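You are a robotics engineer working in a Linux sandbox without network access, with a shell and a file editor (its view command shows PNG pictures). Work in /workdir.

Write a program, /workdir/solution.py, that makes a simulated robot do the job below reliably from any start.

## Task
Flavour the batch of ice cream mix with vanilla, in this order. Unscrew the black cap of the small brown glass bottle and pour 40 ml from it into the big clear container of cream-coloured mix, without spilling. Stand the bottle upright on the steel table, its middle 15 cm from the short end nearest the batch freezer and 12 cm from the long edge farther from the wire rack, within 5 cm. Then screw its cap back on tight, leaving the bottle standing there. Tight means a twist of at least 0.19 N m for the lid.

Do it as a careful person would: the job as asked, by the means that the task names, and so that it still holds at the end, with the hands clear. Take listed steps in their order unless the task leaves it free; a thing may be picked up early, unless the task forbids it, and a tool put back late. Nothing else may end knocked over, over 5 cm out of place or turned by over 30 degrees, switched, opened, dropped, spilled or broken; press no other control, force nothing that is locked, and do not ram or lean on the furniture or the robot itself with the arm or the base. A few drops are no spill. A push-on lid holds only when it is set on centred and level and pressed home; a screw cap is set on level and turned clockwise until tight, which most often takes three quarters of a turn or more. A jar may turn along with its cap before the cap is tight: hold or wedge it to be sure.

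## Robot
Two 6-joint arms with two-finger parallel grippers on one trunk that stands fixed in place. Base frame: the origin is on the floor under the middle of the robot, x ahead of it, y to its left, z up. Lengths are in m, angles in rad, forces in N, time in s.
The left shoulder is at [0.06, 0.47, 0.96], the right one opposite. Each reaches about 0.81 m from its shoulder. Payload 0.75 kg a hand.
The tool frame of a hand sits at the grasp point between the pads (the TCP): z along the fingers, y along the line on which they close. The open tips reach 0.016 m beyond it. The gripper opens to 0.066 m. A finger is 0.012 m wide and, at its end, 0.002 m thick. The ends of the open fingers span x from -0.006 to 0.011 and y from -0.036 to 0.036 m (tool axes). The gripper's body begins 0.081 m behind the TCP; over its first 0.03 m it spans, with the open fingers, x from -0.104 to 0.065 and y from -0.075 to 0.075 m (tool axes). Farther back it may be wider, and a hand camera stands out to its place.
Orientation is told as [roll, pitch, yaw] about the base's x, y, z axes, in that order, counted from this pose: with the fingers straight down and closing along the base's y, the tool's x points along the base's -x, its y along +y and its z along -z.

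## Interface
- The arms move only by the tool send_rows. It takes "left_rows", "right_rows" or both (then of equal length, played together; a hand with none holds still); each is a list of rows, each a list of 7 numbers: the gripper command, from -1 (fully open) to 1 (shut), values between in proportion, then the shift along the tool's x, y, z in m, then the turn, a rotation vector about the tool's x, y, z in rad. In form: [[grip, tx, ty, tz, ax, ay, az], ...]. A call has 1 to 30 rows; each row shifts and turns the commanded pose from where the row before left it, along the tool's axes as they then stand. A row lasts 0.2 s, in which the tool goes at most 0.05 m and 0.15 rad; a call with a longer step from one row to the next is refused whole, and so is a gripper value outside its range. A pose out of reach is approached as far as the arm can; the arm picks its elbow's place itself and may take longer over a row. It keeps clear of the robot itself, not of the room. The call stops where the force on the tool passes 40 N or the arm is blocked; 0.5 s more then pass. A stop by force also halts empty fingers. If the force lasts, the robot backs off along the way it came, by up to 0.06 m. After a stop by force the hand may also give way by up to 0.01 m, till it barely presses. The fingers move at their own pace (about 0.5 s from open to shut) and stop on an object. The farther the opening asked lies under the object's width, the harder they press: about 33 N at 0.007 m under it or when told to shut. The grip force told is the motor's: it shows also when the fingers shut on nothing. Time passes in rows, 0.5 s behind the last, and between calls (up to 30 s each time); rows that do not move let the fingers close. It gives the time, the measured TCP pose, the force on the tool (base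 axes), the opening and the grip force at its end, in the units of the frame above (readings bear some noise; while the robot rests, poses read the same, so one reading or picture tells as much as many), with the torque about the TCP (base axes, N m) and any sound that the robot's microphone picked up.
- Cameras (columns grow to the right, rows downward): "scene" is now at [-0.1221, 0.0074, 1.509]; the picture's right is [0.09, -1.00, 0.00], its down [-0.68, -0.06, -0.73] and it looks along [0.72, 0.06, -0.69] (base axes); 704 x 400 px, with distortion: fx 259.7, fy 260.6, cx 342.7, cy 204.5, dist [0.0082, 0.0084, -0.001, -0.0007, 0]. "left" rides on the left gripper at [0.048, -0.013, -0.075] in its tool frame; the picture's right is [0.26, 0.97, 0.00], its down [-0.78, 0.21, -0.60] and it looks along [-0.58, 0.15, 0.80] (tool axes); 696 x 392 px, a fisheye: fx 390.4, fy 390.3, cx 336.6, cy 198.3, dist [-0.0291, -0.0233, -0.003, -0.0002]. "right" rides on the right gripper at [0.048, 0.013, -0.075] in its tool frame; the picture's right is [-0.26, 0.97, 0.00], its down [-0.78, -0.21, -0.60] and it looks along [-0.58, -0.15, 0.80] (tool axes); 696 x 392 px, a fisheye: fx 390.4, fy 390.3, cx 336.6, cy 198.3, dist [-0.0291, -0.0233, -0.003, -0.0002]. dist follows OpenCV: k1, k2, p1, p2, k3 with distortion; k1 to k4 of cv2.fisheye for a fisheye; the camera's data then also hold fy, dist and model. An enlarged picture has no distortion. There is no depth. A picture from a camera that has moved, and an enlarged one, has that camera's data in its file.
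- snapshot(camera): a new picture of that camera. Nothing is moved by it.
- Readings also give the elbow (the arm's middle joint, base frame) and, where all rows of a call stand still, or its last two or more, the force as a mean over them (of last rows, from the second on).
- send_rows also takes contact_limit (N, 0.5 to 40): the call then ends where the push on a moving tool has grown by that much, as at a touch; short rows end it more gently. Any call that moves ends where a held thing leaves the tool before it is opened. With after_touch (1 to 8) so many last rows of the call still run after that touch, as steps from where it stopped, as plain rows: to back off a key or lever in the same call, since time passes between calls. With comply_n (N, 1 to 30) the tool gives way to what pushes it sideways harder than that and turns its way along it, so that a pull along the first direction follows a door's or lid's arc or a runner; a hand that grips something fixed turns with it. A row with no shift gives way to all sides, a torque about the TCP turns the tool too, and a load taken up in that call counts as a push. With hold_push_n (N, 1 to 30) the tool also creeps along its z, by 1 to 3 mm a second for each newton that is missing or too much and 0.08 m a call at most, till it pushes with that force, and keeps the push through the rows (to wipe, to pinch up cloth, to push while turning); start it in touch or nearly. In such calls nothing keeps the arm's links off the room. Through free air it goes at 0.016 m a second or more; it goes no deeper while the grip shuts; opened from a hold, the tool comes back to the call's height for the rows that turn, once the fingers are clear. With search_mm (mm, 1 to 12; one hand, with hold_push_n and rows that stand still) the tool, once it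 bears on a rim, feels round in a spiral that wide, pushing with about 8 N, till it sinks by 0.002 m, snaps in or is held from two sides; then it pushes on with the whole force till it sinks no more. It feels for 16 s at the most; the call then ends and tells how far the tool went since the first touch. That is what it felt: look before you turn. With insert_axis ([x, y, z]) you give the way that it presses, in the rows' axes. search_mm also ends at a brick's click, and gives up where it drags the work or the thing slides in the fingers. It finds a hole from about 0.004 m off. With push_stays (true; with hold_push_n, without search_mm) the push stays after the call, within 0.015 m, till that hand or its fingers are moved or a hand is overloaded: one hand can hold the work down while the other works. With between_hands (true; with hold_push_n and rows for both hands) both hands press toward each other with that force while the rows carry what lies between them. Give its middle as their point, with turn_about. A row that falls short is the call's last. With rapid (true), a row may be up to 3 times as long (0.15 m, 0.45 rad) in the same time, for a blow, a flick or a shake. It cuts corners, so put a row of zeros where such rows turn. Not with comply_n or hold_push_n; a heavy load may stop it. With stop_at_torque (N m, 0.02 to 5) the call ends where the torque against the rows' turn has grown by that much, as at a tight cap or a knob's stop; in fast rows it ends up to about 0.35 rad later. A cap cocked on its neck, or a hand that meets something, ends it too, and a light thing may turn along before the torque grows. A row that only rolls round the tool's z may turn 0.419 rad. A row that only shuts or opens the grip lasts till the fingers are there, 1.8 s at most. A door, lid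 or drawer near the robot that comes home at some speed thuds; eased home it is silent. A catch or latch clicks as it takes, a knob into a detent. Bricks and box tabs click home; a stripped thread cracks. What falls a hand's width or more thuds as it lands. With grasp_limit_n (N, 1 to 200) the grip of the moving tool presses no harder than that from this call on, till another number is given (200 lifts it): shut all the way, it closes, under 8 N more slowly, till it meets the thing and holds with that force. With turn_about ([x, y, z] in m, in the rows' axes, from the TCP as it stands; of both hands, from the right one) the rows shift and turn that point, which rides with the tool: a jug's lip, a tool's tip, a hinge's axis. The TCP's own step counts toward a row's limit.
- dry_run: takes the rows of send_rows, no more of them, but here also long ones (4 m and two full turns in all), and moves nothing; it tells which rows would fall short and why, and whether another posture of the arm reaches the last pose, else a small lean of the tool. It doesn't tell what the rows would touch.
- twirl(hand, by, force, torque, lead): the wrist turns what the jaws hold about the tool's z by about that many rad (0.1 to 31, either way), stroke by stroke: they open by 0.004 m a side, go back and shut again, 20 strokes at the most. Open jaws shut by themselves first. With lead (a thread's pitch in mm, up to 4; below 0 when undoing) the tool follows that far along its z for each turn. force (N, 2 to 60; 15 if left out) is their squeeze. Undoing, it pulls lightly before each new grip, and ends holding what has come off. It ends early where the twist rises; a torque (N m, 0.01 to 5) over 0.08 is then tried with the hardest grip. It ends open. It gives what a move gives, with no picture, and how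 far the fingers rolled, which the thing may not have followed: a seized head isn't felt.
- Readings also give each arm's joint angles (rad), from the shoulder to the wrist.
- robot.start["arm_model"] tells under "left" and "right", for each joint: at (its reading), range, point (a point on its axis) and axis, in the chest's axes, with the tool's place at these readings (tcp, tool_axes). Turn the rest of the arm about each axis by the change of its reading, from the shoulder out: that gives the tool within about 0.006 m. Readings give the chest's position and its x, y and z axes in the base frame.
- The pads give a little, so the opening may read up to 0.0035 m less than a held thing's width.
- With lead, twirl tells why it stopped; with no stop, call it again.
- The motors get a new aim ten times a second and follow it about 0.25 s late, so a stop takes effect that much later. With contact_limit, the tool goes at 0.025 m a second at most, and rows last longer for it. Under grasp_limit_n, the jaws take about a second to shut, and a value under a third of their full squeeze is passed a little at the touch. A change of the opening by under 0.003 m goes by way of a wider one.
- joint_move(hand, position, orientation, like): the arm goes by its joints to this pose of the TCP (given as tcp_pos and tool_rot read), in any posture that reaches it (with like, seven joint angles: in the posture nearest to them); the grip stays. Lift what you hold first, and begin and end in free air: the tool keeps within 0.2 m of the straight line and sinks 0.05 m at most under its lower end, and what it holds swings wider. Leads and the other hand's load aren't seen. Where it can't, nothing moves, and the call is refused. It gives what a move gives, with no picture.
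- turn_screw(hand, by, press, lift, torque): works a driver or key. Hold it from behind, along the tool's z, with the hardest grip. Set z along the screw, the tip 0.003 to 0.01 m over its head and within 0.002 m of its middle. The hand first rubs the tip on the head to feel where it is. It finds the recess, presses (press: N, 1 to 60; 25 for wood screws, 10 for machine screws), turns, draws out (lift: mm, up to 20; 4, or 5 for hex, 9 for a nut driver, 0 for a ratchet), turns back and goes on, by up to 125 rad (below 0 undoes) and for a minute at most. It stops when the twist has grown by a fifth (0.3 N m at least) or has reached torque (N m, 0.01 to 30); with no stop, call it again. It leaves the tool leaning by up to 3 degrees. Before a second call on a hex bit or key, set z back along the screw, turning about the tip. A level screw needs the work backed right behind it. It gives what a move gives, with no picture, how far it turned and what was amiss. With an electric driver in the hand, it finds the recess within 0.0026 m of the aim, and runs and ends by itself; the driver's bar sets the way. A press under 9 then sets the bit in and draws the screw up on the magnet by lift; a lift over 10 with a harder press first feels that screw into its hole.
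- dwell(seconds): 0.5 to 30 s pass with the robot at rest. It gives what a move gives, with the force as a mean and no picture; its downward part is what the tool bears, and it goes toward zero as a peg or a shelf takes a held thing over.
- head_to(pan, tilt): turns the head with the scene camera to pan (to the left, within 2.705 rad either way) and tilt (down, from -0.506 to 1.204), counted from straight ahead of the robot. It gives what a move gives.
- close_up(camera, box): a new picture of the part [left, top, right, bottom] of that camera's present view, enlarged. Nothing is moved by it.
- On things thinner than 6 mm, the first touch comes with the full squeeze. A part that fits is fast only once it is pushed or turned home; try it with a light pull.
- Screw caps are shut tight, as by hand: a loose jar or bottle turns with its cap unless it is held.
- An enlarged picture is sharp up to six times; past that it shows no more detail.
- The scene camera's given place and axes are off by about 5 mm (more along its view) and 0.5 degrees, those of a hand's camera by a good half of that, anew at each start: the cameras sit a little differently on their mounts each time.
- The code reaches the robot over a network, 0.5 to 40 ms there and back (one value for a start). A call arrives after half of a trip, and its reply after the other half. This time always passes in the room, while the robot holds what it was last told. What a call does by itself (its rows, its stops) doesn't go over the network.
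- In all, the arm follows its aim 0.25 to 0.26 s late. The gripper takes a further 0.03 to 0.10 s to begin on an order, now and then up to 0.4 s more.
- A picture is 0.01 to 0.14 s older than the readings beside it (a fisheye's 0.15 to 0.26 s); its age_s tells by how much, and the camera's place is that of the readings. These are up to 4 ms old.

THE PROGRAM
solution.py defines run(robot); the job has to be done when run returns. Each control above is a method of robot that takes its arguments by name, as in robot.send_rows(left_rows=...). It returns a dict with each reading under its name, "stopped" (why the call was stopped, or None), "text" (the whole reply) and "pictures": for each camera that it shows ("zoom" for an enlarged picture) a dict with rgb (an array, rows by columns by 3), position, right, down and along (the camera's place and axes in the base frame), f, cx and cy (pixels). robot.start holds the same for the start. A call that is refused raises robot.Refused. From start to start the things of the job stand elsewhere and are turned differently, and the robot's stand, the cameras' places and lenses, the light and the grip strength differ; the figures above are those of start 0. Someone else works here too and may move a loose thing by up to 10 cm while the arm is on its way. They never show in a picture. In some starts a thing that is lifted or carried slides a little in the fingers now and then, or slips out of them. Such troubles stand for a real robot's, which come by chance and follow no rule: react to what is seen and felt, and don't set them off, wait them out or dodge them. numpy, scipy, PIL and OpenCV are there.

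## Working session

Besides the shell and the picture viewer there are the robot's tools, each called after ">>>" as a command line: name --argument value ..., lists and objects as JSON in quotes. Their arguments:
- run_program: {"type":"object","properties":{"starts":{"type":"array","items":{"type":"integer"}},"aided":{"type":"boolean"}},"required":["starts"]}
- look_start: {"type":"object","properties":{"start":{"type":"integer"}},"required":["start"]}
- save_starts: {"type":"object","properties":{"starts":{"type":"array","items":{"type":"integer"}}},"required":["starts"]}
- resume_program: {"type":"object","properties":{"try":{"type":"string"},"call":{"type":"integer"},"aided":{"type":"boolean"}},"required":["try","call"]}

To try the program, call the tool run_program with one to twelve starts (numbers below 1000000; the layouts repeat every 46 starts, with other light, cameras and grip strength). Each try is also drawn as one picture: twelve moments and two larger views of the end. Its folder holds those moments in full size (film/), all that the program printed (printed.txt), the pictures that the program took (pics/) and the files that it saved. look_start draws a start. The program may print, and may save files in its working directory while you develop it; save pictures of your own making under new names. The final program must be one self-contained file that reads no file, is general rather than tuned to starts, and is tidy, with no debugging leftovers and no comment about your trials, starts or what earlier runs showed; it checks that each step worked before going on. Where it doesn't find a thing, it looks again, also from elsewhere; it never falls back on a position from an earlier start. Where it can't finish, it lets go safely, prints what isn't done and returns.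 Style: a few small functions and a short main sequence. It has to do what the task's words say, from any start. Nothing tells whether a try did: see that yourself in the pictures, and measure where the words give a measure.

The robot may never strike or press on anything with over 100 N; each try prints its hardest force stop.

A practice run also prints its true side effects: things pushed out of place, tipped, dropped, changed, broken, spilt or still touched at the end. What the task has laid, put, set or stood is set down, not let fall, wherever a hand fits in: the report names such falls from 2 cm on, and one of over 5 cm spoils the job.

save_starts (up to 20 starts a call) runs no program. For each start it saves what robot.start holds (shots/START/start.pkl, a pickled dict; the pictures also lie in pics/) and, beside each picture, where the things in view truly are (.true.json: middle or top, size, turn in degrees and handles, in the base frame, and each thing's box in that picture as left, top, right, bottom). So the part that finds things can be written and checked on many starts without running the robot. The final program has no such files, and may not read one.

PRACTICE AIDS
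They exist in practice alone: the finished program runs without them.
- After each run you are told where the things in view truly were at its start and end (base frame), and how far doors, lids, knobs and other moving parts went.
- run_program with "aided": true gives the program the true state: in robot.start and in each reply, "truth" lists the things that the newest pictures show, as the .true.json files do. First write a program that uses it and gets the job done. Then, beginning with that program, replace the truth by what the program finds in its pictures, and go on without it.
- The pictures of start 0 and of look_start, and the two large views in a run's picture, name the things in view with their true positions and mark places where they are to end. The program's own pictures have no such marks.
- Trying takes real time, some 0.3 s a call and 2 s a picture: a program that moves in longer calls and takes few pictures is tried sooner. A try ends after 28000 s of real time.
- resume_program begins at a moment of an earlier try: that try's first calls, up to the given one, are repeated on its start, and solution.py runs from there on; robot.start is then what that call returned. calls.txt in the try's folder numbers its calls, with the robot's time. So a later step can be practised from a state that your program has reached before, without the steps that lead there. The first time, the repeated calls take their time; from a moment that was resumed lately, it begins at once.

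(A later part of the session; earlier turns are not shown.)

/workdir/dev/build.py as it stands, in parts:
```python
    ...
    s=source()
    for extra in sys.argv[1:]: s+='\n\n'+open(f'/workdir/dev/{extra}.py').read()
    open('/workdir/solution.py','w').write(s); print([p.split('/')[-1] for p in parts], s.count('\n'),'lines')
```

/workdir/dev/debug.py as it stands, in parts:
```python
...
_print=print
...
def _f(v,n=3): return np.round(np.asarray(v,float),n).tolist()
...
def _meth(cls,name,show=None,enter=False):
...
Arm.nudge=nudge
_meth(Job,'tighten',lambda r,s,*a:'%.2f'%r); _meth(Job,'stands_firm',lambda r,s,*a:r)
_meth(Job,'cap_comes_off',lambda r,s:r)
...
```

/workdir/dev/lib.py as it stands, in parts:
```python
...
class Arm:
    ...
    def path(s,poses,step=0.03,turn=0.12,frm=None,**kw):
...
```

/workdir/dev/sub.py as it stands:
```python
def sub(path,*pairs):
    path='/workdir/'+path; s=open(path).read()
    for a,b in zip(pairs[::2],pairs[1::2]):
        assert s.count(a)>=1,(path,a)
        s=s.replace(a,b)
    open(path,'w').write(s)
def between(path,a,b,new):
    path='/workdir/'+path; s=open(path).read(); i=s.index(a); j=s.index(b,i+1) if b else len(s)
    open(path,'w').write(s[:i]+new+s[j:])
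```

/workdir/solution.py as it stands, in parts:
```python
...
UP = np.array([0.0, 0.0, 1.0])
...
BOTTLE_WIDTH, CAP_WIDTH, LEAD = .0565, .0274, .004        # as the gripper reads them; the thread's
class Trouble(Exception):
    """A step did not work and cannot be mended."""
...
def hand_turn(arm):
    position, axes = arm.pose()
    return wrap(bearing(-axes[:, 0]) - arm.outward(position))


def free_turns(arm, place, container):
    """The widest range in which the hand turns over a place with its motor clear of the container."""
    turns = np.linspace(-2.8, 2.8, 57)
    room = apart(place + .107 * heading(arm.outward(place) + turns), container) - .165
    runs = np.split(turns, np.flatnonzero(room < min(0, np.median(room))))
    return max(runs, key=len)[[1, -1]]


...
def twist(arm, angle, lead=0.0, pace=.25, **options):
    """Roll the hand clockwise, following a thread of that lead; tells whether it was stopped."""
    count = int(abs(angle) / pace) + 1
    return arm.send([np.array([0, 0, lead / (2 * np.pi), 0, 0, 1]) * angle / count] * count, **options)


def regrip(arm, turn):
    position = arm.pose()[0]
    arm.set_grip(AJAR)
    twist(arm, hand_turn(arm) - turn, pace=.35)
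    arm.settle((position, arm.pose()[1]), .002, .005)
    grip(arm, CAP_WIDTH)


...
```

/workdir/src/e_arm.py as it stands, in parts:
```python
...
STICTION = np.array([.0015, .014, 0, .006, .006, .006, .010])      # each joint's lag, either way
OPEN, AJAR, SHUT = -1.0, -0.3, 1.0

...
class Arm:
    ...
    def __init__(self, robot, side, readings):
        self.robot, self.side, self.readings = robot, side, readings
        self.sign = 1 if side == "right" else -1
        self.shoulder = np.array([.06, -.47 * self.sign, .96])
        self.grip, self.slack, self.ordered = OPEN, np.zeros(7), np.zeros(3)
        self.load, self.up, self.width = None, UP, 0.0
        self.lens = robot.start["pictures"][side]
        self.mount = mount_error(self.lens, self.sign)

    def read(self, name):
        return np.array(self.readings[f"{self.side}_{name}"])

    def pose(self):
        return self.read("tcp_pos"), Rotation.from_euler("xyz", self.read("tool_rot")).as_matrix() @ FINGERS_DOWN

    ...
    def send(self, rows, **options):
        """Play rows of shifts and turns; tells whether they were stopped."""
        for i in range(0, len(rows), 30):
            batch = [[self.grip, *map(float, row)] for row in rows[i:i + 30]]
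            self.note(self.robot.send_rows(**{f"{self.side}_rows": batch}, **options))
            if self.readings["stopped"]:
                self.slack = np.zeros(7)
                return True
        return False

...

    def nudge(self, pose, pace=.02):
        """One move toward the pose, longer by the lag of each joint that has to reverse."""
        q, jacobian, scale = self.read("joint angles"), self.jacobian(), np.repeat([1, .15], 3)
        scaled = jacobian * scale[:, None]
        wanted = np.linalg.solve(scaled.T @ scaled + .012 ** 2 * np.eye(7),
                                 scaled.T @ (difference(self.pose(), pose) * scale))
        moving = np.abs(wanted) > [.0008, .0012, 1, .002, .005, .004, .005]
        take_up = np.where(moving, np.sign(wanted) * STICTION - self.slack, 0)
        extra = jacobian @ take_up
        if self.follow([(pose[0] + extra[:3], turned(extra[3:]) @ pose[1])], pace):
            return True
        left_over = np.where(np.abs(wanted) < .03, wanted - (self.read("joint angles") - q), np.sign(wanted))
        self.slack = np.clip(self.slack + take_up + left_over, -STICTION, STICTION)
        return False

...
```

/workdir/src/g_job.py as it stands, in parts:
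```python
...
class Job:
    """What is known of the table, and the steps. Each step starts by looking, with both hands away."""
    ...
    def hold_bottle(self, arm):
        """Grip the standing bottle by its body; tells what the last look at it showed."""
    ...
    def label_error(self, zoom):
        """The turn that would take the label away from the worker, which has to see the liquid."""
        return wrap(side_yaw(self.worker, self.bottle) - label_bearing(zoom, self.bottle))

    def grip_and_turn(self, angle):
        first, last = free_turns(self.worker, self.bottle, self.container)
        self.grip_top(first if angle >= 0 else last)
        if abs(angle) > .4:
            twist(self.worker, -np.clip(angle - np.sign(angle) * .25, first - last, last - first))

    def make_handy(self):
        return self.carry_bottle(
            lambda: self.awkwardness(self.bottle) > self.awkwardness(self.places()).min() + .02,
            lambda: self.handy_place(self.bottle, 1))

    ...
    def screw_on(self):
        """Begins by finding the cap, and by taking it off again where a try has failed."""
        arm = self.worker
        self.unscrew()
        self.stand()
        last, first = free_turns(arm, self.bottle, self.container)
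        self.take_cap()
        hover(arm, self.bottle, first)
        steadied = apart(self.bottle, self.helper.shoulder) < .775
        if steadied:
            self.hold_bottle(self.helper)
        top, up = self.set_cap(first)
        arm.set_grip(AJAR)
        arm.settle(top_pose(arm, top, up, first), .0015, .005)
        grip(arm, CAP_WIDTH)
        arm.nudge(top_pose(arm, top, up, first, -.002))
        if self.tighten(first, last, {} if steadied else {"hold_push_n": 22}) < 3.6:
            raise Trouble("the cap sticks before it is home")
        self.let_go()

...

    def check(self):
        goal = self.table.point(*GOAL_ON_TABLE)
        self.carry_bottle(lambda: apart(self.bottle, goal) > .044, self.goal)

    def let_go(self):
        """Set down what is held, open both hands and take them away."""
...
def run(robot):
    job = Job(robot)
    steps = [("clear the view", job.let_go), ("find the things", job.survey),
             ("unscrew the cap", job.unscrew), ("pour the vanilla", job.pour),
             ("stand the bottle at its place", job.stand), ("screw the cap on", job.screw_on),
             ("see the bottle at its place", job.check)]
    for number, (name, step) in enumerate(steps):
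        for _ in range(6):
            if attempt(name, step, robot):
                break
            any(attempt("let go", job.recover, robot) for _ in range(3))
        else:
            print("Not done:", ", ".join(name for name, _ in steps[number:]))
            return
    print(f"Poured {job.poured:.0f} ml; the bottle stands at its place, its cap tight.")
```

```bash
cd /workdir; for r in runs/03[456]_*; do echo "== $r"; awk '/TIGHTEN/{p=1} /LET_GO/{p=0} p' $r/log.txt | grep -E "twist [0-9]" | head -12 | awk '{printf "%s>%s T%s F%s%s | ", $(NF-11+($NF!="True")), "", $0 ~ /T / ? gensub(/.* T ([-0-9.]+) .*/,"\\1",1) : "", gensub(/.* Fz ([-0-9.]+) .*/,"\\1",1), ($NF=="True"?"*":"")}'; echo; done 2>&1 | cut -c1-250; echo; grep -h -E "twist -[2-5]" runs/03[456]*/log.txt | grep "w 0.02" | sed -E 's/.*twist/twist/' | head -40
```

```text
== runs/034_start11
twist> T0.03 F[661.3 #522]   twist 2.50 -> turn 0.30 z 1.0309 T 0.03 w 0.0269  | twist> T-0.37 F[672.8 #527]   twist 2.50 -> turn 0.67 z 1.0306 T -0.37 w 0.0274 True* | twist> T0.25 F[677.7 #531]   twist 0.03 -> turn 2.79 z 1.0310 T 0.25 w 0.0273  | 
== runs/034_start13
twist> T0.06 F[330.1 #271]   twist 3.20 -> turn -0.39 z 1.0297 T 0.06 w 0.0269  | twist> T-0.39 F[340.8 #277]   twist 3.20 -> turn 1.35 z 1.0280 T -0.39 w 0.0269 True* | twist> T-0.04 F[341.5 #278]   twist 0.03 -> turn 1.35 z 1.0280 T -0.04 w 0.0269 
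== runs/034_start3
twist> T0.10 F[400.1 #328]   twist 2.50 -> turn 0.31 z 1.0343 T 0.10 w 0.0271  | twist> T0.04 F[411.2 #333]   twist 2.51 -> turn 0.31 z 1.0370 T 0.04 w 0.0269  | twist> T0.05 F[420.4 #337]   twist 2.50 -> turn 0.31 z 1.0351 T 0.05 w 0.0269  | twist> 
== runs/034_start4
twist> T0.05 F[397.8 #336]   twist 3.20 -> turn -2.69 z 1.0367 T 0.05 w 0.0271  | twist> T-0.34 F[409.2 #342]   twist 3.18 -> turn -1.04 z 1.0386 T -0.34 w 0.0271 True* | twist> T0.08 F[410.0 #343]   twist 0.03 -> turn -1.04 z 1.0387 T 0.08 w 0.0271 
== runs/034_start7
twist> T0.05 F[338.6 #286]   twist 3.50 -> turn -2.69 z 1.0337 T 0.05 w 0.0270  | twist> T-0.37 F[346.6 #290]   twist 3.49 -> turn -0.34 z 1.0325 T -0.37 w 0.0270 True* | twist> T0.04 F[347.4 #291]   twist 0.03 -> turn -0.35 z 1.0325 T 0.04 w 0.0269 
== runs/034_start8
twist> T0.05 F[280.1 #227]   twist 2.60 -> turn 0.21 z 1.0316 T 0.05 w 0.0269  | twist> T-0.30 F[292.1 #233]   twist 2.59 -> turn 0.64 z 1.0294 T -0.30 w 0.0273 True* | twist> T0.24 F[296.8 #237]   twist 0.03 -> turn 2.80 z 1.0295 T 0.24 w 0.0273  | 
== runs/035_start14
->> T0.09 F8 | ->> T-0.43 F1* | ->> T-0.06 F-6 | ->> T0.31 F-0 | ->> T0.43 F-5 | ->> T0.45 F-1 | ->> T0.37 F13 | ->> T0.81 F14 | ->> T0.88 F9 | 
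== runs/035_start20
->> T0.09 F5 | ->> T-0.17 F-0* | ->> T0.19 F2 | ->> T0.45 F2 | ->> T0.39 F-2 | ->> T0.41 F1 | ->> T0.48 F2 | ->> T0.48 F1 | 
== runs/035_start21
->> T0.08 F-13 | ->> T-0.27 F-1* | ->> T0.07 F0 | ->> T0.39 F-0 | ->> T0.39 F0 | ->> T0.43 F1 | ->> T0.44 F7 | ->> T0.47 F2 | ->> T0.59 F1 | 
== runs/035_start29
->> T0.04 F5 | ->> T-0.28 F4* | ->> T0.35 F1 | ->> T0.43 F1 | ->> T0.45 F1 | ->> T0.41 F1 | ->> T0.43 F0 | ->> T0.42 F0 | ->> T0.44 F-1 | ->> T0.52 F-0 | ->> T0.65 F0 | 
== runs/035_start31
->> T0.09 F32 | ->> T0.11 F35 | ->> T-0.05 F-0* | ->> T0.10 F10 | ->> T0.03 F20 | ->> T0.05 F24 | ->> T0.11 F22 | ->> T0.18 F28 | ->> T0.15 F28 | ->> T0.17 F32 | ->> T0.19 F32 | ->> T0.17 F31 | 
== runs/035_start33
->> T0.03 F1 | ->> T-0.34 F7* | ->> T-0.09 F7 | ->> T0.35 F3 | ->> T0.47 F0 | ->> T0.57 F0 | 
== runs/036_start10
->> T0.01 F4 | ->> T-0.22 F1* | ->> T0.01 F3 | ->> T0.36 F-0 | ->> T0.40 F-0 | ->> T0.44 F-6 | ->> T0.44 F-4 | ->> T0.42 F-0 | ->> T0.45 F-4 | ->> T0.78 F-6 | ->> T0.48 F11 | 
== runs/036_start15
->> T0.03 F3 | ->> T-0.29 F0* | ->> T0.27 F4 | ->> T0.45 F0 | ->> T0.40 F-1 | ->> T0.47 F1 | ->> T0.43 F-0 | ->> T0.63 F0 | ->> T0.86 F5 | 
== runs/036_start16
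->> T0.09 F16 | ->> T-0.23 F4* | ->> T0.03 F1 | ->> T0.44 F2 | ->> T0.70 F0 | ->> T0.85 F9 | 
== runs/036_start18
->> T0.08 F-1 | ->> T-0.38 F3* | ->> T-0.10 F2 | ->> T0.31 F16 | ->> T0.38 F-1 | ->> T0.46 F15 | ->> T0.41 F16 | ->> T0.46 F10 | ->> T0.67 F8 | 
== runs/036_start26
->> T0.03 F3 | ->> T-0.28 F1* | ->> T0.28 F0 | ->> T0.37 F6 | ->> T0.41 F1 | ->> T0.44 F-0 | ->> T0.45 F0 | ->> T0.56 F1 | ->> T0.86 F0 | 
== runs/036_start9
->> T0.05 F1 | ->> T-0.47 F6* | ->> T-0.08 F1 | ->> T0.31 F0 | ->> T0.43 F-2 | ->> T0.46 F-4 | ->> T0.47 F-7 | 

twist -5.50 -> turn 2.79 z 1.0377 T -0.01 w 0.0274 
twist -4.86 -> turn 2.79 z 1.1195 T -0.01 w 0.0273 
twist -2.06 -> turn 1.66 z 1.0296 T -0.02 w 0.0275 
twist -3.20 -> turn 2.79 z 1.0353 T -0.03 w 0.0272 
twist -3.20 -> turn 2.80 z 1.0387 T -0.01 w 0.0272 
twist -5.50 -> turn 2.80 z 1.0375 T -0.03 w 0.0269 
twist -4.75 -> turn 2.79 z 1.1251 T -0.06 w 0.0274 
twist -2.90 -> turn 0.18 z 1.0331 T -0.08 w 0.0271 
twist -2.90 -> turn 0.20 z 1.0338 T 0.01 w 0.0275 
twist -2.60 -> turn 2.79 z 1.1116 T -0.03 w 0.0275 
twist -2.82 -> turn 0.48 z 1.1170 T -0.04 w 0.0273 
twist -5.50 -> turn 2.79 z 1.0358 T -0.01 w 0.0274 
twist -3.31 -> turn 0.79 z 1.1150 T -0.03 w 0.0270 
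twist -3.20 -> turn 2.79 z 1.0301 T -0.07 w 0.0271 
twist -3.20 -> turn 2.81 z 1.0353 T -0.01 w 0.0269 
twist -4.70 -> turn 2.79 z 1.1254 T 0.02 w 0.0271 
twist -2.67 -> turn -0.05 z 1.0327 T -0.05 Fz 0 w 0.0276 
twist -2.90 -> turn 0.21 z 1.0359 T -0.03 Fz 4 w 0.0276 
twist -2.90 -> turn 0.20 z 1.0360 T -0.02 Fz 0 w 0.0274 
twist -2.41 -> turn 2.60 z 1.1154 T 0.05 Fz -8 w 0.0274 
twist -3.42 -> turn 0.88 z 1.1193 T -0.01 Fz -0 w 0.0274 
twist -5.50 -> turn 2.79 z 1.0362 T 0.04 Fz -8 w 0.0273 
twist -4.73 -> turn 2.79 z 1.1178 T 0.01 Fz 4 w 0.0275 
twist -5.50 -> turn 2.79 z 1.0375 T -0.01 Fz -9 w 0.0275 
twist -3.30 -> turn 0.59 z 1.1195 T 0.03 Fz -5 w 0.0270 
twist -3.29 -> turn 0.59 z 1.1198 T -0.02 Fz -4 w 0.0270 
twist -5.50 -> turn 2.79 z 1.0386 T -0.07 Fz -8 w 0.0273 
twist -5.02 -> turn 2.78 z 1.1267 T 0.00 Fz -2 w 0.0275 
twist -2.20 -> turn -0.52 z 1.0343 T -0.05 Fz 0 w 0.0274 
twist -5.50 -> turn 2.79 z 1.0406 T -0.03 Fz -9 w 0.0272 
twist -5.50 -> turn 2.79 z 1.0369 T 0.00 Fz -9 w 0.0268 
twist -2.15 -> turn -0.56 z 1.0344 T -0.03 Fz -0 w 0.0276 
twist -5.50 -> turn 2.79 z 1.0387 T -0.02 Fz -1 w 0.0276 
twist -5.50 -> turn 2.79 z 1.0389 T -0.05 Fz -8 w 0.0276 
twist -5.50 -> turn 2.79 z 1.0368 T 0.01 Fz -8 w 0.0272 
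twist -2.31 -> turn -0.40 z 1.0347 T 0.00 Fz -1 w 0.0272 
twist -5.50 -> turn 2.79 z 1.0399 T -0.01 Fz -4 w 0.0274 
twist -5.50 -> turn 2.79 z 1.0397 T -0.01 Fz -3 w 0.0275 
twist -2.08 -> turn -0.63 z 1.0331 T -0.06 Fz 5 w 0.0274 
twist -5.50 -> turn 2.79 z 1.0366 T -0.04 Fz -8 w 0.0274 
```

```bash
cd /workdir; python3 - <<'E'
import sys; sys.path.insert(0,'/workdir/dev')
from sub import *
sub('src/e_arm.py','OPEN, AJAR, SHUT','STIFFNESS = 400                                                    # of shoulder and elbow, in N m\nOPEN, AJAR, SHUT',
'self.load, self.up, self.width = None, UP, 0.0','self.load, self.up, self.width, self.push = None, UP, 0.0, 0.0',
'                self.slack = np.zeros(7)\n                return True','                self.slack, self.push = np.zeros(7), 0.0\n                return True',
'    def nudge(','''    def press(self, force):
        """Bear down harder by that much, or less hard, without pushing to a side."""
        jacobian, axes = self.jacobian()[:, [1, 3]], self.pose()[1]
        give = (jacobian @ jacobian[2]).reshape(2, 3) @ axes * -force / STIFFNESS
        self.push += force
        self.send([give.ravel() / 3] * 3 + [np.zeros(6)] * 4)

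    def nudge(''')
between('src/g_job.py','        if self.tighten(first, last,','    def check(','''        if (self.tighten if steadied else self.tighten_alone)(first, last) < 3.6:
            raise Trouble("the cap sticks before it is home")
        self.let_go()

    def tighten(self, first, last):
        """Turn the cap stroke by stroke till it stands firm; tells how far it went."""
        arm, total, stopped = self.worker, 0.0, False
        for _ in range(14):
            start = hand_turn(arm)
            if stopped and self.withstands(20) > .3:
                return total
            stopped = not stopped and twist(arm, start - last, LEAD, .12, stop_at_torque=.25)
            total += start - hand_turn(arm)
            if hand_turn(arm) - last < .7:
                regrip(arm, first)
        raise Trouble("the cap does not get tight")

    def tighten_alone(self, first, last):
        """As tighten, where the helper cannot reach: the bottle is wedged against the table."""
        arm, total = self.worker, 0.0
        while total < 9:
            for _ in range(3):
                arm.press(.7 * (34 - arm.read("contact_force")[2]))
            twist(arm, min(first - last - .15, max(5 - total, .8)), LEAD)
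            firm = self.withstands(5) > .2
            arm.press(-arm.push)
            total += first - hand_turn(arm)
            if firm:
                return total
            regrip(arm, first)
        raise Trouble("the cap does not get tight")

    def withstands(self, steps):
        """Turn on by small steps; tells the torque that the cap bears."""
        arm, torques = self.worker, [0]
        while len(torques) <= steps and min(torques[-2:]) < .45 and not twist(arm, .03):
            torques.append(arm.read("wrist_torque")[2])
        return max(min(torques[-2:]), np.median(torques[-5:]))

''')
sub('dev/debug.py',"_meth(Job,'stands_firm',lambda r,s,*a:r)","_meth(Job,'withstands',lambda r,s,*a:r); _meth(Job,'tighten_alone',lambda r,s,*a:'%.2f'%r,True); _meth(Arm,'press',lambda r,s,f:'%.0f total %.0f at %s F %s'%(f,s.push,_f(s.pose()[0],4),s.read('contact_force')))")
E
cat > dev/x_break.py <<'E'
def _undo(job,label):
    arm=job.worker; T=[];Q=[]
    q0=hand_turn(arm)
    for i in range(36):
        arm.send([[0,0,0,0,0,-.004]]); T.append(arm.read('wrist_torque')[2]); Q.append(hand_turn(arm)-q0)
    _print(label,'T',T,'\n  turn',_f(Q))
def _check(s):
    s.grip_and_turn(s.label_error(s.make_handy())*0); s.hold_bottle(s.helper)
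    first,last=free_turns(s.worker,s.bottle,s.container)
    regrip(s.worker,0.0); _undo(s,'after one hand')
    twist(s.worker,-.5); regrip(s.worker,last); s.tighten(last,first); regrip(s.worker,0.0); _undo(s,'after two hands')
    s.let_go()
Job.check=_check
E
python3 dev/build.py debug x_break; sed -i 's/for _ in range(6):/for _ in range(2):/' solution.py
```

```text
['a_head.py', 'b_geom.py', 'c_scene.py', 'd_fit.py', 'd2_bottle.py', 'e_arm.py', 'f_pose.py', 'g_job.py'] 1422 lines
```

>>> run_program --starts '[77]' --aided true

```text
start 77: the program ran to its end; ended at 618 s after 502 calls; force stops 1, the hardest at 40 N; side effects: none; picture: runs/037_start77/film.png
truly, at the start (base frame, m): vanilla extract bottle middle [0.374, -0.185, 0.957], turned 5.0 degrees; clear mix container middle [0.627, -0.294, 1.032], turned -14.0 degrees; white tasting spoon middle [0.521, 0.361, 0.951], turned -50.0 degrees; white tasting spoon middle [0.53, 0.378, 0.946], turned -58.0 degrees; lid middle [0.374, -0.185, 1.021], turned 5.0 degrees; caramel-stained tasting spoon middle [0.541, 0.386, 0.943], turned -66.0 degrees; tub of tasting spoons middle [0.54, 0.388, 0.946], turned -90.0 degrees; white tasting spoon middle [0.554, 0.389, 0.946], turned -74.0 degrees; white tasting spoon middle [0.574, 0.385, 0.952], turned -81.0 degrees; half-gallon tub lid middle [0.6, 0.723, 1.155], turned -90.0 degrees; half-gallon tub middle [0.6, 0.723, 1.079], turned -90.0 degrees; half-gallon tub middle [0.6, 0.723, 1.06], turned -90.0 degrees; half-gallon tub middle [0.6, 0.723, 1.041], turned -90.0 degrees; half-gallon tub middle [0.6, 0.723, 1.022], turned -90.0 degrees; half-gallon tub middle [0.6, 0.723, 1.003], turned -90.0 degrees; sealed sleeve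 of tub lids middle [0.695, 0.555, 1.038], turned -66.0 degrees
truly, at the end (base frame, m): vanilla extract bottle middle [0.337, -0.234, 0.957], turned 104.0 degrees; clear mix container middle [0.627, -0.294, 1.032], turned -14.0 degrees; lid middle [0.337, -0.234, 1.021], turned -83.0 degrees; soap pump middle [0.529, -0.1, 1.066], slid to -0.0 (shut 0.0, open 0.013); white tasting spoon middle [0.521, 0.361, 0.951], turned -50.0 degrees; white tasting spoon middle [0.53, 0.378, 0.946], turned -58.0 degrees; caramel-stained tasting spoon middle [0.541, 0.386, 0.943], turned -66.0 degrees; white tasting spoon middle [0.554, 0.389, 0.946], turned -74.0 degrees; big white pail middle [0.5, 0.121, 1.007], turned -20.0 degrees; tub of tasting spoons middle [0.54, 0.388, 0.946], turned -90.0 degrees; tall white ice cream tub middle [0.5, 0.121, 1.027], turned -90.0 degrees; white tasting spoon middle [0.574, 0.385, 0.952], turned -81.0 degrees; lid middle [0.795, 0.228, 1.183], turned -80.0 degrees; half-gallon tub lid middle [0.6, 0.723, 1.155], turned -90.0 degrees
truly, parts that move: soap pump slides from 0 (shut) to 13 (open) mm: -0 at the start, -0 to -0 on the way, -0 at the end
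after one hand T [np.float64(-0.05), np.float64(-0.07), np.float64(-0.07), np.float64(-0.2), np.float64(-0.19), np.float64(-0.29), np.float64(-0.3), np.float64(-0.26), np.float64(-0.25), np.float64(-0.25), np.float64(-0.31), np.float64(-0.22), np.float64(-0.24), np.float64(-0.28), np.float64(-0.19), np.float64(-0.22), np.float64(-0.22), np.float64(-0.2), np.float64(-0.25), np.float64(-0.22), np.float64(-0.23), np.float64(-0.19), np.float64(-0.24), np.float64(-0.19), np.float64(-0.21), np.float64(-0.23), np.float64(-0.18), np.float64(-0.19), np.float64(-0.18), np.float64(-0.17), np.float64(-0.16), np.float64(-0.15), np.float64(-0.16), np.float64(-0.17), np.float64(-0.22), np.float64(-0.19)] 
  turn [0.002, 0.002, 0.002, 0.003, 0.003, 0.006, 0.009, 0.011, 0.019, 0.021, 0.03, 0.031, 0.031, 0.037, 0.048, 0.048, 0.049, 0.059, 0.059, 0.059, 0.071, 0.071, 0.073, 0.082, 0.084, 0.084, 0.095, 0.095, 0.105, 0.108, 0.11, 0.116, 0.121, 0.126, 0.126, 0.131]
after two hands T [np.float64(-0.02), np.float64(0.0), np.float64(-0.09), np.float64(-0.09), np.float64(-0.27), np.float64(-0.21), np.float64(-0.26), np.float64(-0.34), np.float64(-0.33), np.float64(-0.39), np.float64(-0.42), np.float64(-0.36), np.float64(-0.38), np.float64(-0.41), np.float64(-0.35), np.float64(-0.4), np.float64(-0.38), np.float64(-0.43), np.float64(-0.44), np.float64(-0.39), np.float64(-0.38), np.float64(-0.34), np.float64(-0.34), np.float64(-0.43), np.float64(-0.38), np.float64(-0.4), np.float64(-0.39), np.float64(-0.42), np.float64(-0.39), np.float64(-0.37), np.float64(-0.43), np.float64(-0.37), np.float64(-0.42), np.float64(-0.4), np.float64(-0.41), np.float64(-0.45)] 
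  turn [0.0, 0.0, -0.0, 0.002, 0.004, 0.004, 0.004, 0.007, 0.007, 0.007, 0.015, 0.015, 0.021, 0.023, 0.025, 0.033, 0.034, 0.034, 0.045, 0.046, 0.055, 0.056, 0.056, 0.064, 0.064, 0.073, 0.074, 0.074, 0.083, 0.085, 0.095, 0.095, 0.095, 0.104, 0.106, 0.116]
[617.9 #502] Poured 40 ml; the bottle stands at its place, its cap tight.
```

```bash
cd /workdir; ls; wc -l src/*; cat src/a_head.py src/b_geom.py src/c_scene.py
```

```text
dev
last
par
pics
runs
shots
show
solution.py
src
start0
t1.py
t2.py
t3.py
tab.py
   34 src/a_head.py
   97 src/b_geom.py
  127 src/c_scene.py
   60 src/d2_bottle.py
  166 src/d_fit.py
  199 src/e_arm.py
  152 src/f_pose.py
  484 src/g_job.py
 1319 total
"""Pour 40 ml of vanilla into the ice cream mix, stand the bottle at its place and cap it.

One hand (the worker) turns the cap and pours; the other (the helper) steadies the bottle.
Lengths are in m, angles in rad, volumes in ml; positions are in the base frame as the arms read it.
"""
from collections import namedtuple

import cv2
import numpy as np
from scipy.optimize import least_squares
from scipy.spatial.transform import Rotation

DOSE, ENOUGH = 40.0, 37.5
GOAL_ON_TABLE = (0.15, 0.12)        # from the short end, from the long edge
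SOAP_ON_TABLE = (0.45, 0.25)        # the nearest of the things that are not to be touched
TABLE_Z = 0.89
UP = np.array([0.0, 0.0, 1.0])

# The round things, as (radius, height) outlines from the foot upward.
GLASS = [(0, 0), (.027, 0), (.0287, .001), (.0295, .003), (.0295, .083), (.029, .0868),
         (.0272, .091), (.0239, .095), (.0142, .1066), (.0123, .1095), (.0115, .113),
         (.0115, .1174), (.0144, .1177), (.0144, .1191), (.0115, .1194)]
OPEN_BOTTLE = GLASS + [(.0115, .135), (0, .135)]
CAPPED_BOTTLE = GLASS + [(.0115, .123), (.0142, .123), (.0142, .137), (.0134, .138), (0, .138)]
NECK = [(0, .1177)] + OPEN_BOTTLE[12:]
SHOULDER = [(0, .081), (.0295, .081)] + GLASS[4:8] + [(0, .095)]        # above the label
CAP = [(0, 0), (.0143, 0), (.0143, .014), (.0135, .015), (0, .015)]
CONTAINER = [(0, 0), (.087, 0), (.091, .004), (.105, .277), (.11, .278), (.11, .284), (0, .284)]
LIP, MOUTH, WALL, BORE, LABEL_WIDTH = .135, .0115, .0015, .028, np.radians(145)
BOTTLE_WIDTH, CAP_WIDTH, LEAD = .0565, .0274, .004        # as the gripper reads them; the thread's


class Trouble(Exception):
    """A step did not work and cannot be mended."""


# ---------------------------------------------------------------- geometry

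def unit(v):
    return np.asarray(v, float) / np.linalg.norm(v)


def turned(rotvec):
    return Rotation.from_rotvec(rotvec).as_matrix()


def heading(yaw):
    return np.stack([np.cos(yaw), np.sin(yaw), np.zeros_like(yaw)], -1)


def bearing(v):
    return np.arctan2(v[1], v[0])


def wrap(angle):
    return (angle + np.pi) % (2 * np.pi) - np.pi


def apart(a, b):
    """Distance as seen from above."""
    return np.linalg.norm((np.asarray(a) - b)[..., :2], axis=-1)


def frame(axis, toward=(0.3, 0.9, 0.1)):
    """Axes (as columns) with z along axis and x as near to toward as can be."""
    z = unit(axis)
    x = unit(toward - z * (z @ toward))
    return np.c_[x, np.cross(z, x), z]


def silhouette(shape, eye, inner=False):
    """Points and outward normals of a round shape's outline seen from eye, in its own frame.

    With inner, that takes in where one part of the shape stands out against another.
    """
    corners, span, samples = np.array(shape, float), np.hypot(*eye[:2]), []
    slopes, step = np.arctan2(*(np.diff(corners, axis=0) * [-1, 1]).T), corners[:, 0].max() / 60
    for a, b, slope, before in zip(corners, corners[1:], slopes, np.r_[slopes[0], slopes]):
        for around in np.arange(0, np.pi * a[0], step) / max(a[0], step):
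            facing = np.arctan((span * np.cos(around) - a[0]) / (a[1] - eye[2]))
            samples += [(*a, facing, around)] * bool(before < facing < slope)
        cos = (a[0] + np.tan(slope) * (a[1] - eye[2])) / span
        if abs(cos) < 1:
            line = np.linspace(a, b, int(np.linalg.norm(b - a) / step) + 2)[1:]
            samples += [(*point, slope, np.arccos(cos)) for point in line]
    r, z, slope, around = np.array(samples + [(*s[:3], -s[3]) for s in samples]).T[..., None]
    out = heading(bearing(eye) + around[:, 0])
    points, normals = out * r + UP * z, out * np.cos(slope) + UP * np.sin(slope)
    ray = (points - eye) / np.linalg.norm(points - eye, axis=1)[:, None]
    along = np.linspace(-1, 0 if inner else 1, 121)[None, :, None] * corners.max()
    probe = (points + normals * 0.0004)[:, None] + ray[:, None] * along
    heights = corners[:, 1] + 1e-9 * np.arange(len(corners))
    radius = np.interp(probe[..., 2], heights, corners[:, 0], left=-1, right=-1)
    free = (apart(probe, 0) >= radius).all(1)
    return points[free], normals[free]


# ---------------------------------------------------------------- pictures

def project(pic, points):
    d = np.asarray(points, float) - pic["position"]
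    x, y, z = d @ pic["right"], d @ pic["down"], d @ pic["along"]
    k = pic.get("dist")
    if pic.get("model") == "fisheye":
        r = np.maximum(np.hypot(x, y), 1e-9)
        t = np.arctan2(r, z)
        scale = t * np.polyval([k[3], k[2], k[1], k[0], 1], t * t) / r
        a, b = x * scale, y * scale
    else:
        a, b = x / np.maximum(z, 1e-3), y / np.maximum(z, 1e-3)
        if k is not None:
            r2 = np.minimum(a * a + b * b, 4)
            gain = np.polyval([k[4], k[1], k[0], 1], r2)
            a, b = (a * gain + 2 * k[2] * a * b + k[3] * (r2 + 2 * a * a),
                    b * gain + 2 * k[3] * a * b + k[2] * (r2 + 2 * b * b))
    return np.stack([pic["cx"] + pic["f"] * a, pic["cy"] + pic.get("fy", pic["f"]) * b], -1)


def in_view(pic, uv):
    return ((uv > 3) & (uv < np.array(pic["rgb"].shape[1::-1]) - 4)).all(-1)


def tones(pic, blur=0.9):
    """Logarithmic colours, in which contrasts do not depend on the light."""
    return cv2.GaussianBlur(np.log(pic["rgb"].astype(np.float32) + 22), (0, 0), blur)


def sample(image, uv):
    uv = uv.astype(np.float32)
    return cv2.remap(image, uv[..., 0], uv[..., 1], cv2.INTER_LINEAR,
                     borderMode=cv2.BORDER_REPLICATE)


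# ---------------------------------------------------------------- finding things from the head

class Table(namedtuple("Table", "corner axes")):
    """The corner between the freezer's end and the front edge, and the two edges' directions."""

    def point(self, along, inward):
        return self.corner + np.stack([along, inward], -1) @ self.axes

    def coordinates(self, point):
        return (point - self.corner) @ self.axes.T


def edge_ends(plan, seen):
    """How well an edge runs down the rows from each cell of a plan view, and ends there."""
    smooth = cv2.blur(plan, (2, 5))
    contrast = np.abs(np.roll(smooth, 1, 1) - np.roll(smooth, -2, 1))
    lengthwise = np.abs(np.roll(smooth, 2, 0) - np.roll(smooth, -2, 0))
    total = np.cumsum(np.where(seen, np.sqrt(np.clip(contrast - lengthwise, 0, .25)), .15), 0)
    ahead = [(np.roll(total, -n, 0) - total) / n for n in (100, 25)]
    behind = (total - np.roll(total, 30, 0)) / 30
    return .6 * ahead[0] + .4 * ahead[1] - .6 * behind


def top_edges(pic, table):
    """The table with each edge moved to the innermost line: the apron shows a second one."""
    grey, shift = tones(pic, 0.7).mean(2), np.zeros(3)
    across = np.arange(-.012, .028, .001)
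    for along, inward in (table.axes, table.axes[::-1]):
        strip = table.corner + np.arange(.03, .2, .002)[:, None, None] * along
        strip = sample(grey, project(pic, strip + across[:, None] * inward))
        contrast = np.median(np.abs(np.gradient(strip, axis=1)), 0)
        peaks = (contrast >= np.roll(contrast, 1)) & (contrast >= np.roll(contrast, -1))
        shift += inward * across[peaks & (contrast > .5 * contrast.max())].max()
    return Table(table.corner + shift, table.axes)


def find_table(pic, container):
    """The corner, right of the container and nearer, where two square edges end: (score, Table)."""
    middle, s = np.array([.33, -.15, TABLE_Z]), np.arange(-.9, .9, .004)
    grid = np.stack(np.meshgrid(s, s, [0], indexing="ij"), -1)[:, :, 0]
    uv = project(pic, middle + grid)
    view = np.dstack([sample(tones(pic, 0.7).mean(2), uv), in_view(pic, uv)]).astype(np.float32)
    best = (0, None)
    for yaw in np.radians(np.arange(-70, 30)):
        axes = heading(np.array([yaw + np.pi / 2, yaw]))
        offset = grid[..., :2] @ axes
        plan = sample(view, (offset[..., 1::-1] - s[0]) / (s[1] - s[0]))
        plan, seen = plan[..., 0], plan[..., 1] > .99
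        score = edge_ends(plan, seen) + .7 * edge_ends(plan.T, seen.T).T
        score *= seen & (np.abs(offset[..., 0]) < .16) & (np.abs(offset[..., 1]) < .55)
        score *= ((container - middle) @ axes.T - grid[..., :2] > .06).all(-1)
        i = np.unravel_index(score.argmax(), score.shape)
        if score[i] > best[0]:
            best = score[i], Table(middle + offset[i], axes)
    return best[0], best[1] and top_edges(pic, best[1])


def scan(pic, shape, marks, rate, allowed):
    """The best rated of the allowed places for a round shape on the table: (score, place).

    rate is given the colours just outside and inside the outline, and at the marks on the shape.
    """
    colours, eye, best = tones(pic), pic["position"], (-9, None)
    colours -= np.median(colours[::8, ::8], (0, 1))
    step = max(0.003, max(shape)[0] / 20)
    for d in np.arange(.3, 1.1, step):
        yaw = np.arange(-1.3, 1.3, step / d)
        places = eye * [1, 1, 0] + UP * TABLE_Z + d * heading(yaw)
        valid = allowed(places) & in_view(pic, project(pic, places))
        if not valid.any():
            continue
        points, normals = silhouette(shape, np.array([-d, 0, eye[2] - TABLE_Z]))
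        keep = np.unique(np.floor(points / (1.6 * step)), axis=0, return_index=True)[1]
        edge, gap = points[keep], normals[keep] * 1.6 * np.hypot(d, .55) / pic["f"]
        places, axes = places[valid], turned(-yaw[valid, None] * UP)
        score = rate(*[sample(colours, project(pic, places[:, None] + p @ axes))
                       for p in (edge + gap, edge - gap, np.array(marks, float))])
        if score.max() > best[0]:
            best = score.max(), places[score.argmax()]
    return best


def rate_blob(outside, inside, _):
    return np.clip((outside - inside).mean(2), -.1, .3).mean(1) * 2


def rate_dark(outside, inside, marks):
    contrast = np.clip((outside - inside).mean(2), -.1, .5).mean(1) * 2
    return contrast - np.clip(marks[..., 1:].mean(2) + .8, 0, 1).mean(1)


def rate_cream(outside, inside, marks):
    """The marks are arcs across the front: the first on the mix's surface, the others below it."""
    contrast = np.minimum(np.linalg.norm(outside - inside, axis=2), .25).mean(1) / .2
    cream = [c @ [-.3, 1, -.7] for c in (marks, outside)]
    tint = np.clip((cream[0] - np.median(cream[1], axis=1, keepdims=True)) / .03, -1, 1)
    arcs = marks[..., 1].reshape(len(marks), 7, -1)
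    surface = np.clip((arcs[:, 0] - arcs[:, 1]) / .15, -1, 1)
    mottle = np.abs(np.diff(arcs[:, 1:], axis=1)).mean((1, 2))
    return contrast + .5 * tint.mean(1) + .5 * surface.mean(1) - 4 * mottle


def on_table(table):
    return lambda places: (np.abs(table.coordinates(places) - [.35, .25]) < [.35, .25]).all(1)


def find_bottle(pic, table, shape):
    glass = [(-.012, y, .127) for y in (-.006, 0, .006)]
    glass += [(-.025, y, z) for y in (-.012, 0, .012) for z in (.01, .088, .095)]
    return scan(pic, shape, glass, rate_dark, on_table(table))


def find_cap(pic, table, bottle):
    """Not where the bottle hides the table, or is mirrored in it."""
    masked = bottle + np.linspace(-.2, .29, 20)[:, None] * (bottle - pic["position"]) * [1, 1, 0]
    return scan(pic, CAP, [UP * .015], rate_blob, lambda places: on_table(table)(places) & (
        apart(places[:, None], masked).min(1) > .04))


def find_container(pic, before):
    mix = [(-r * np.cos(a), r * np.sin(a), z)
           for z in (.212, .196, .16, .13, .1, .07, .04)
           for r in [np.interp(z, [0, .284], [.09, .103])] for a in np.linspace(-1, 1, 9)]
    return scan(pic, CONTAINER, mix, rate_cream, lambda places: (
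        np.abs(places[:, 0] - .55) < .25 if before is None else apart(places, before) < .14))
```

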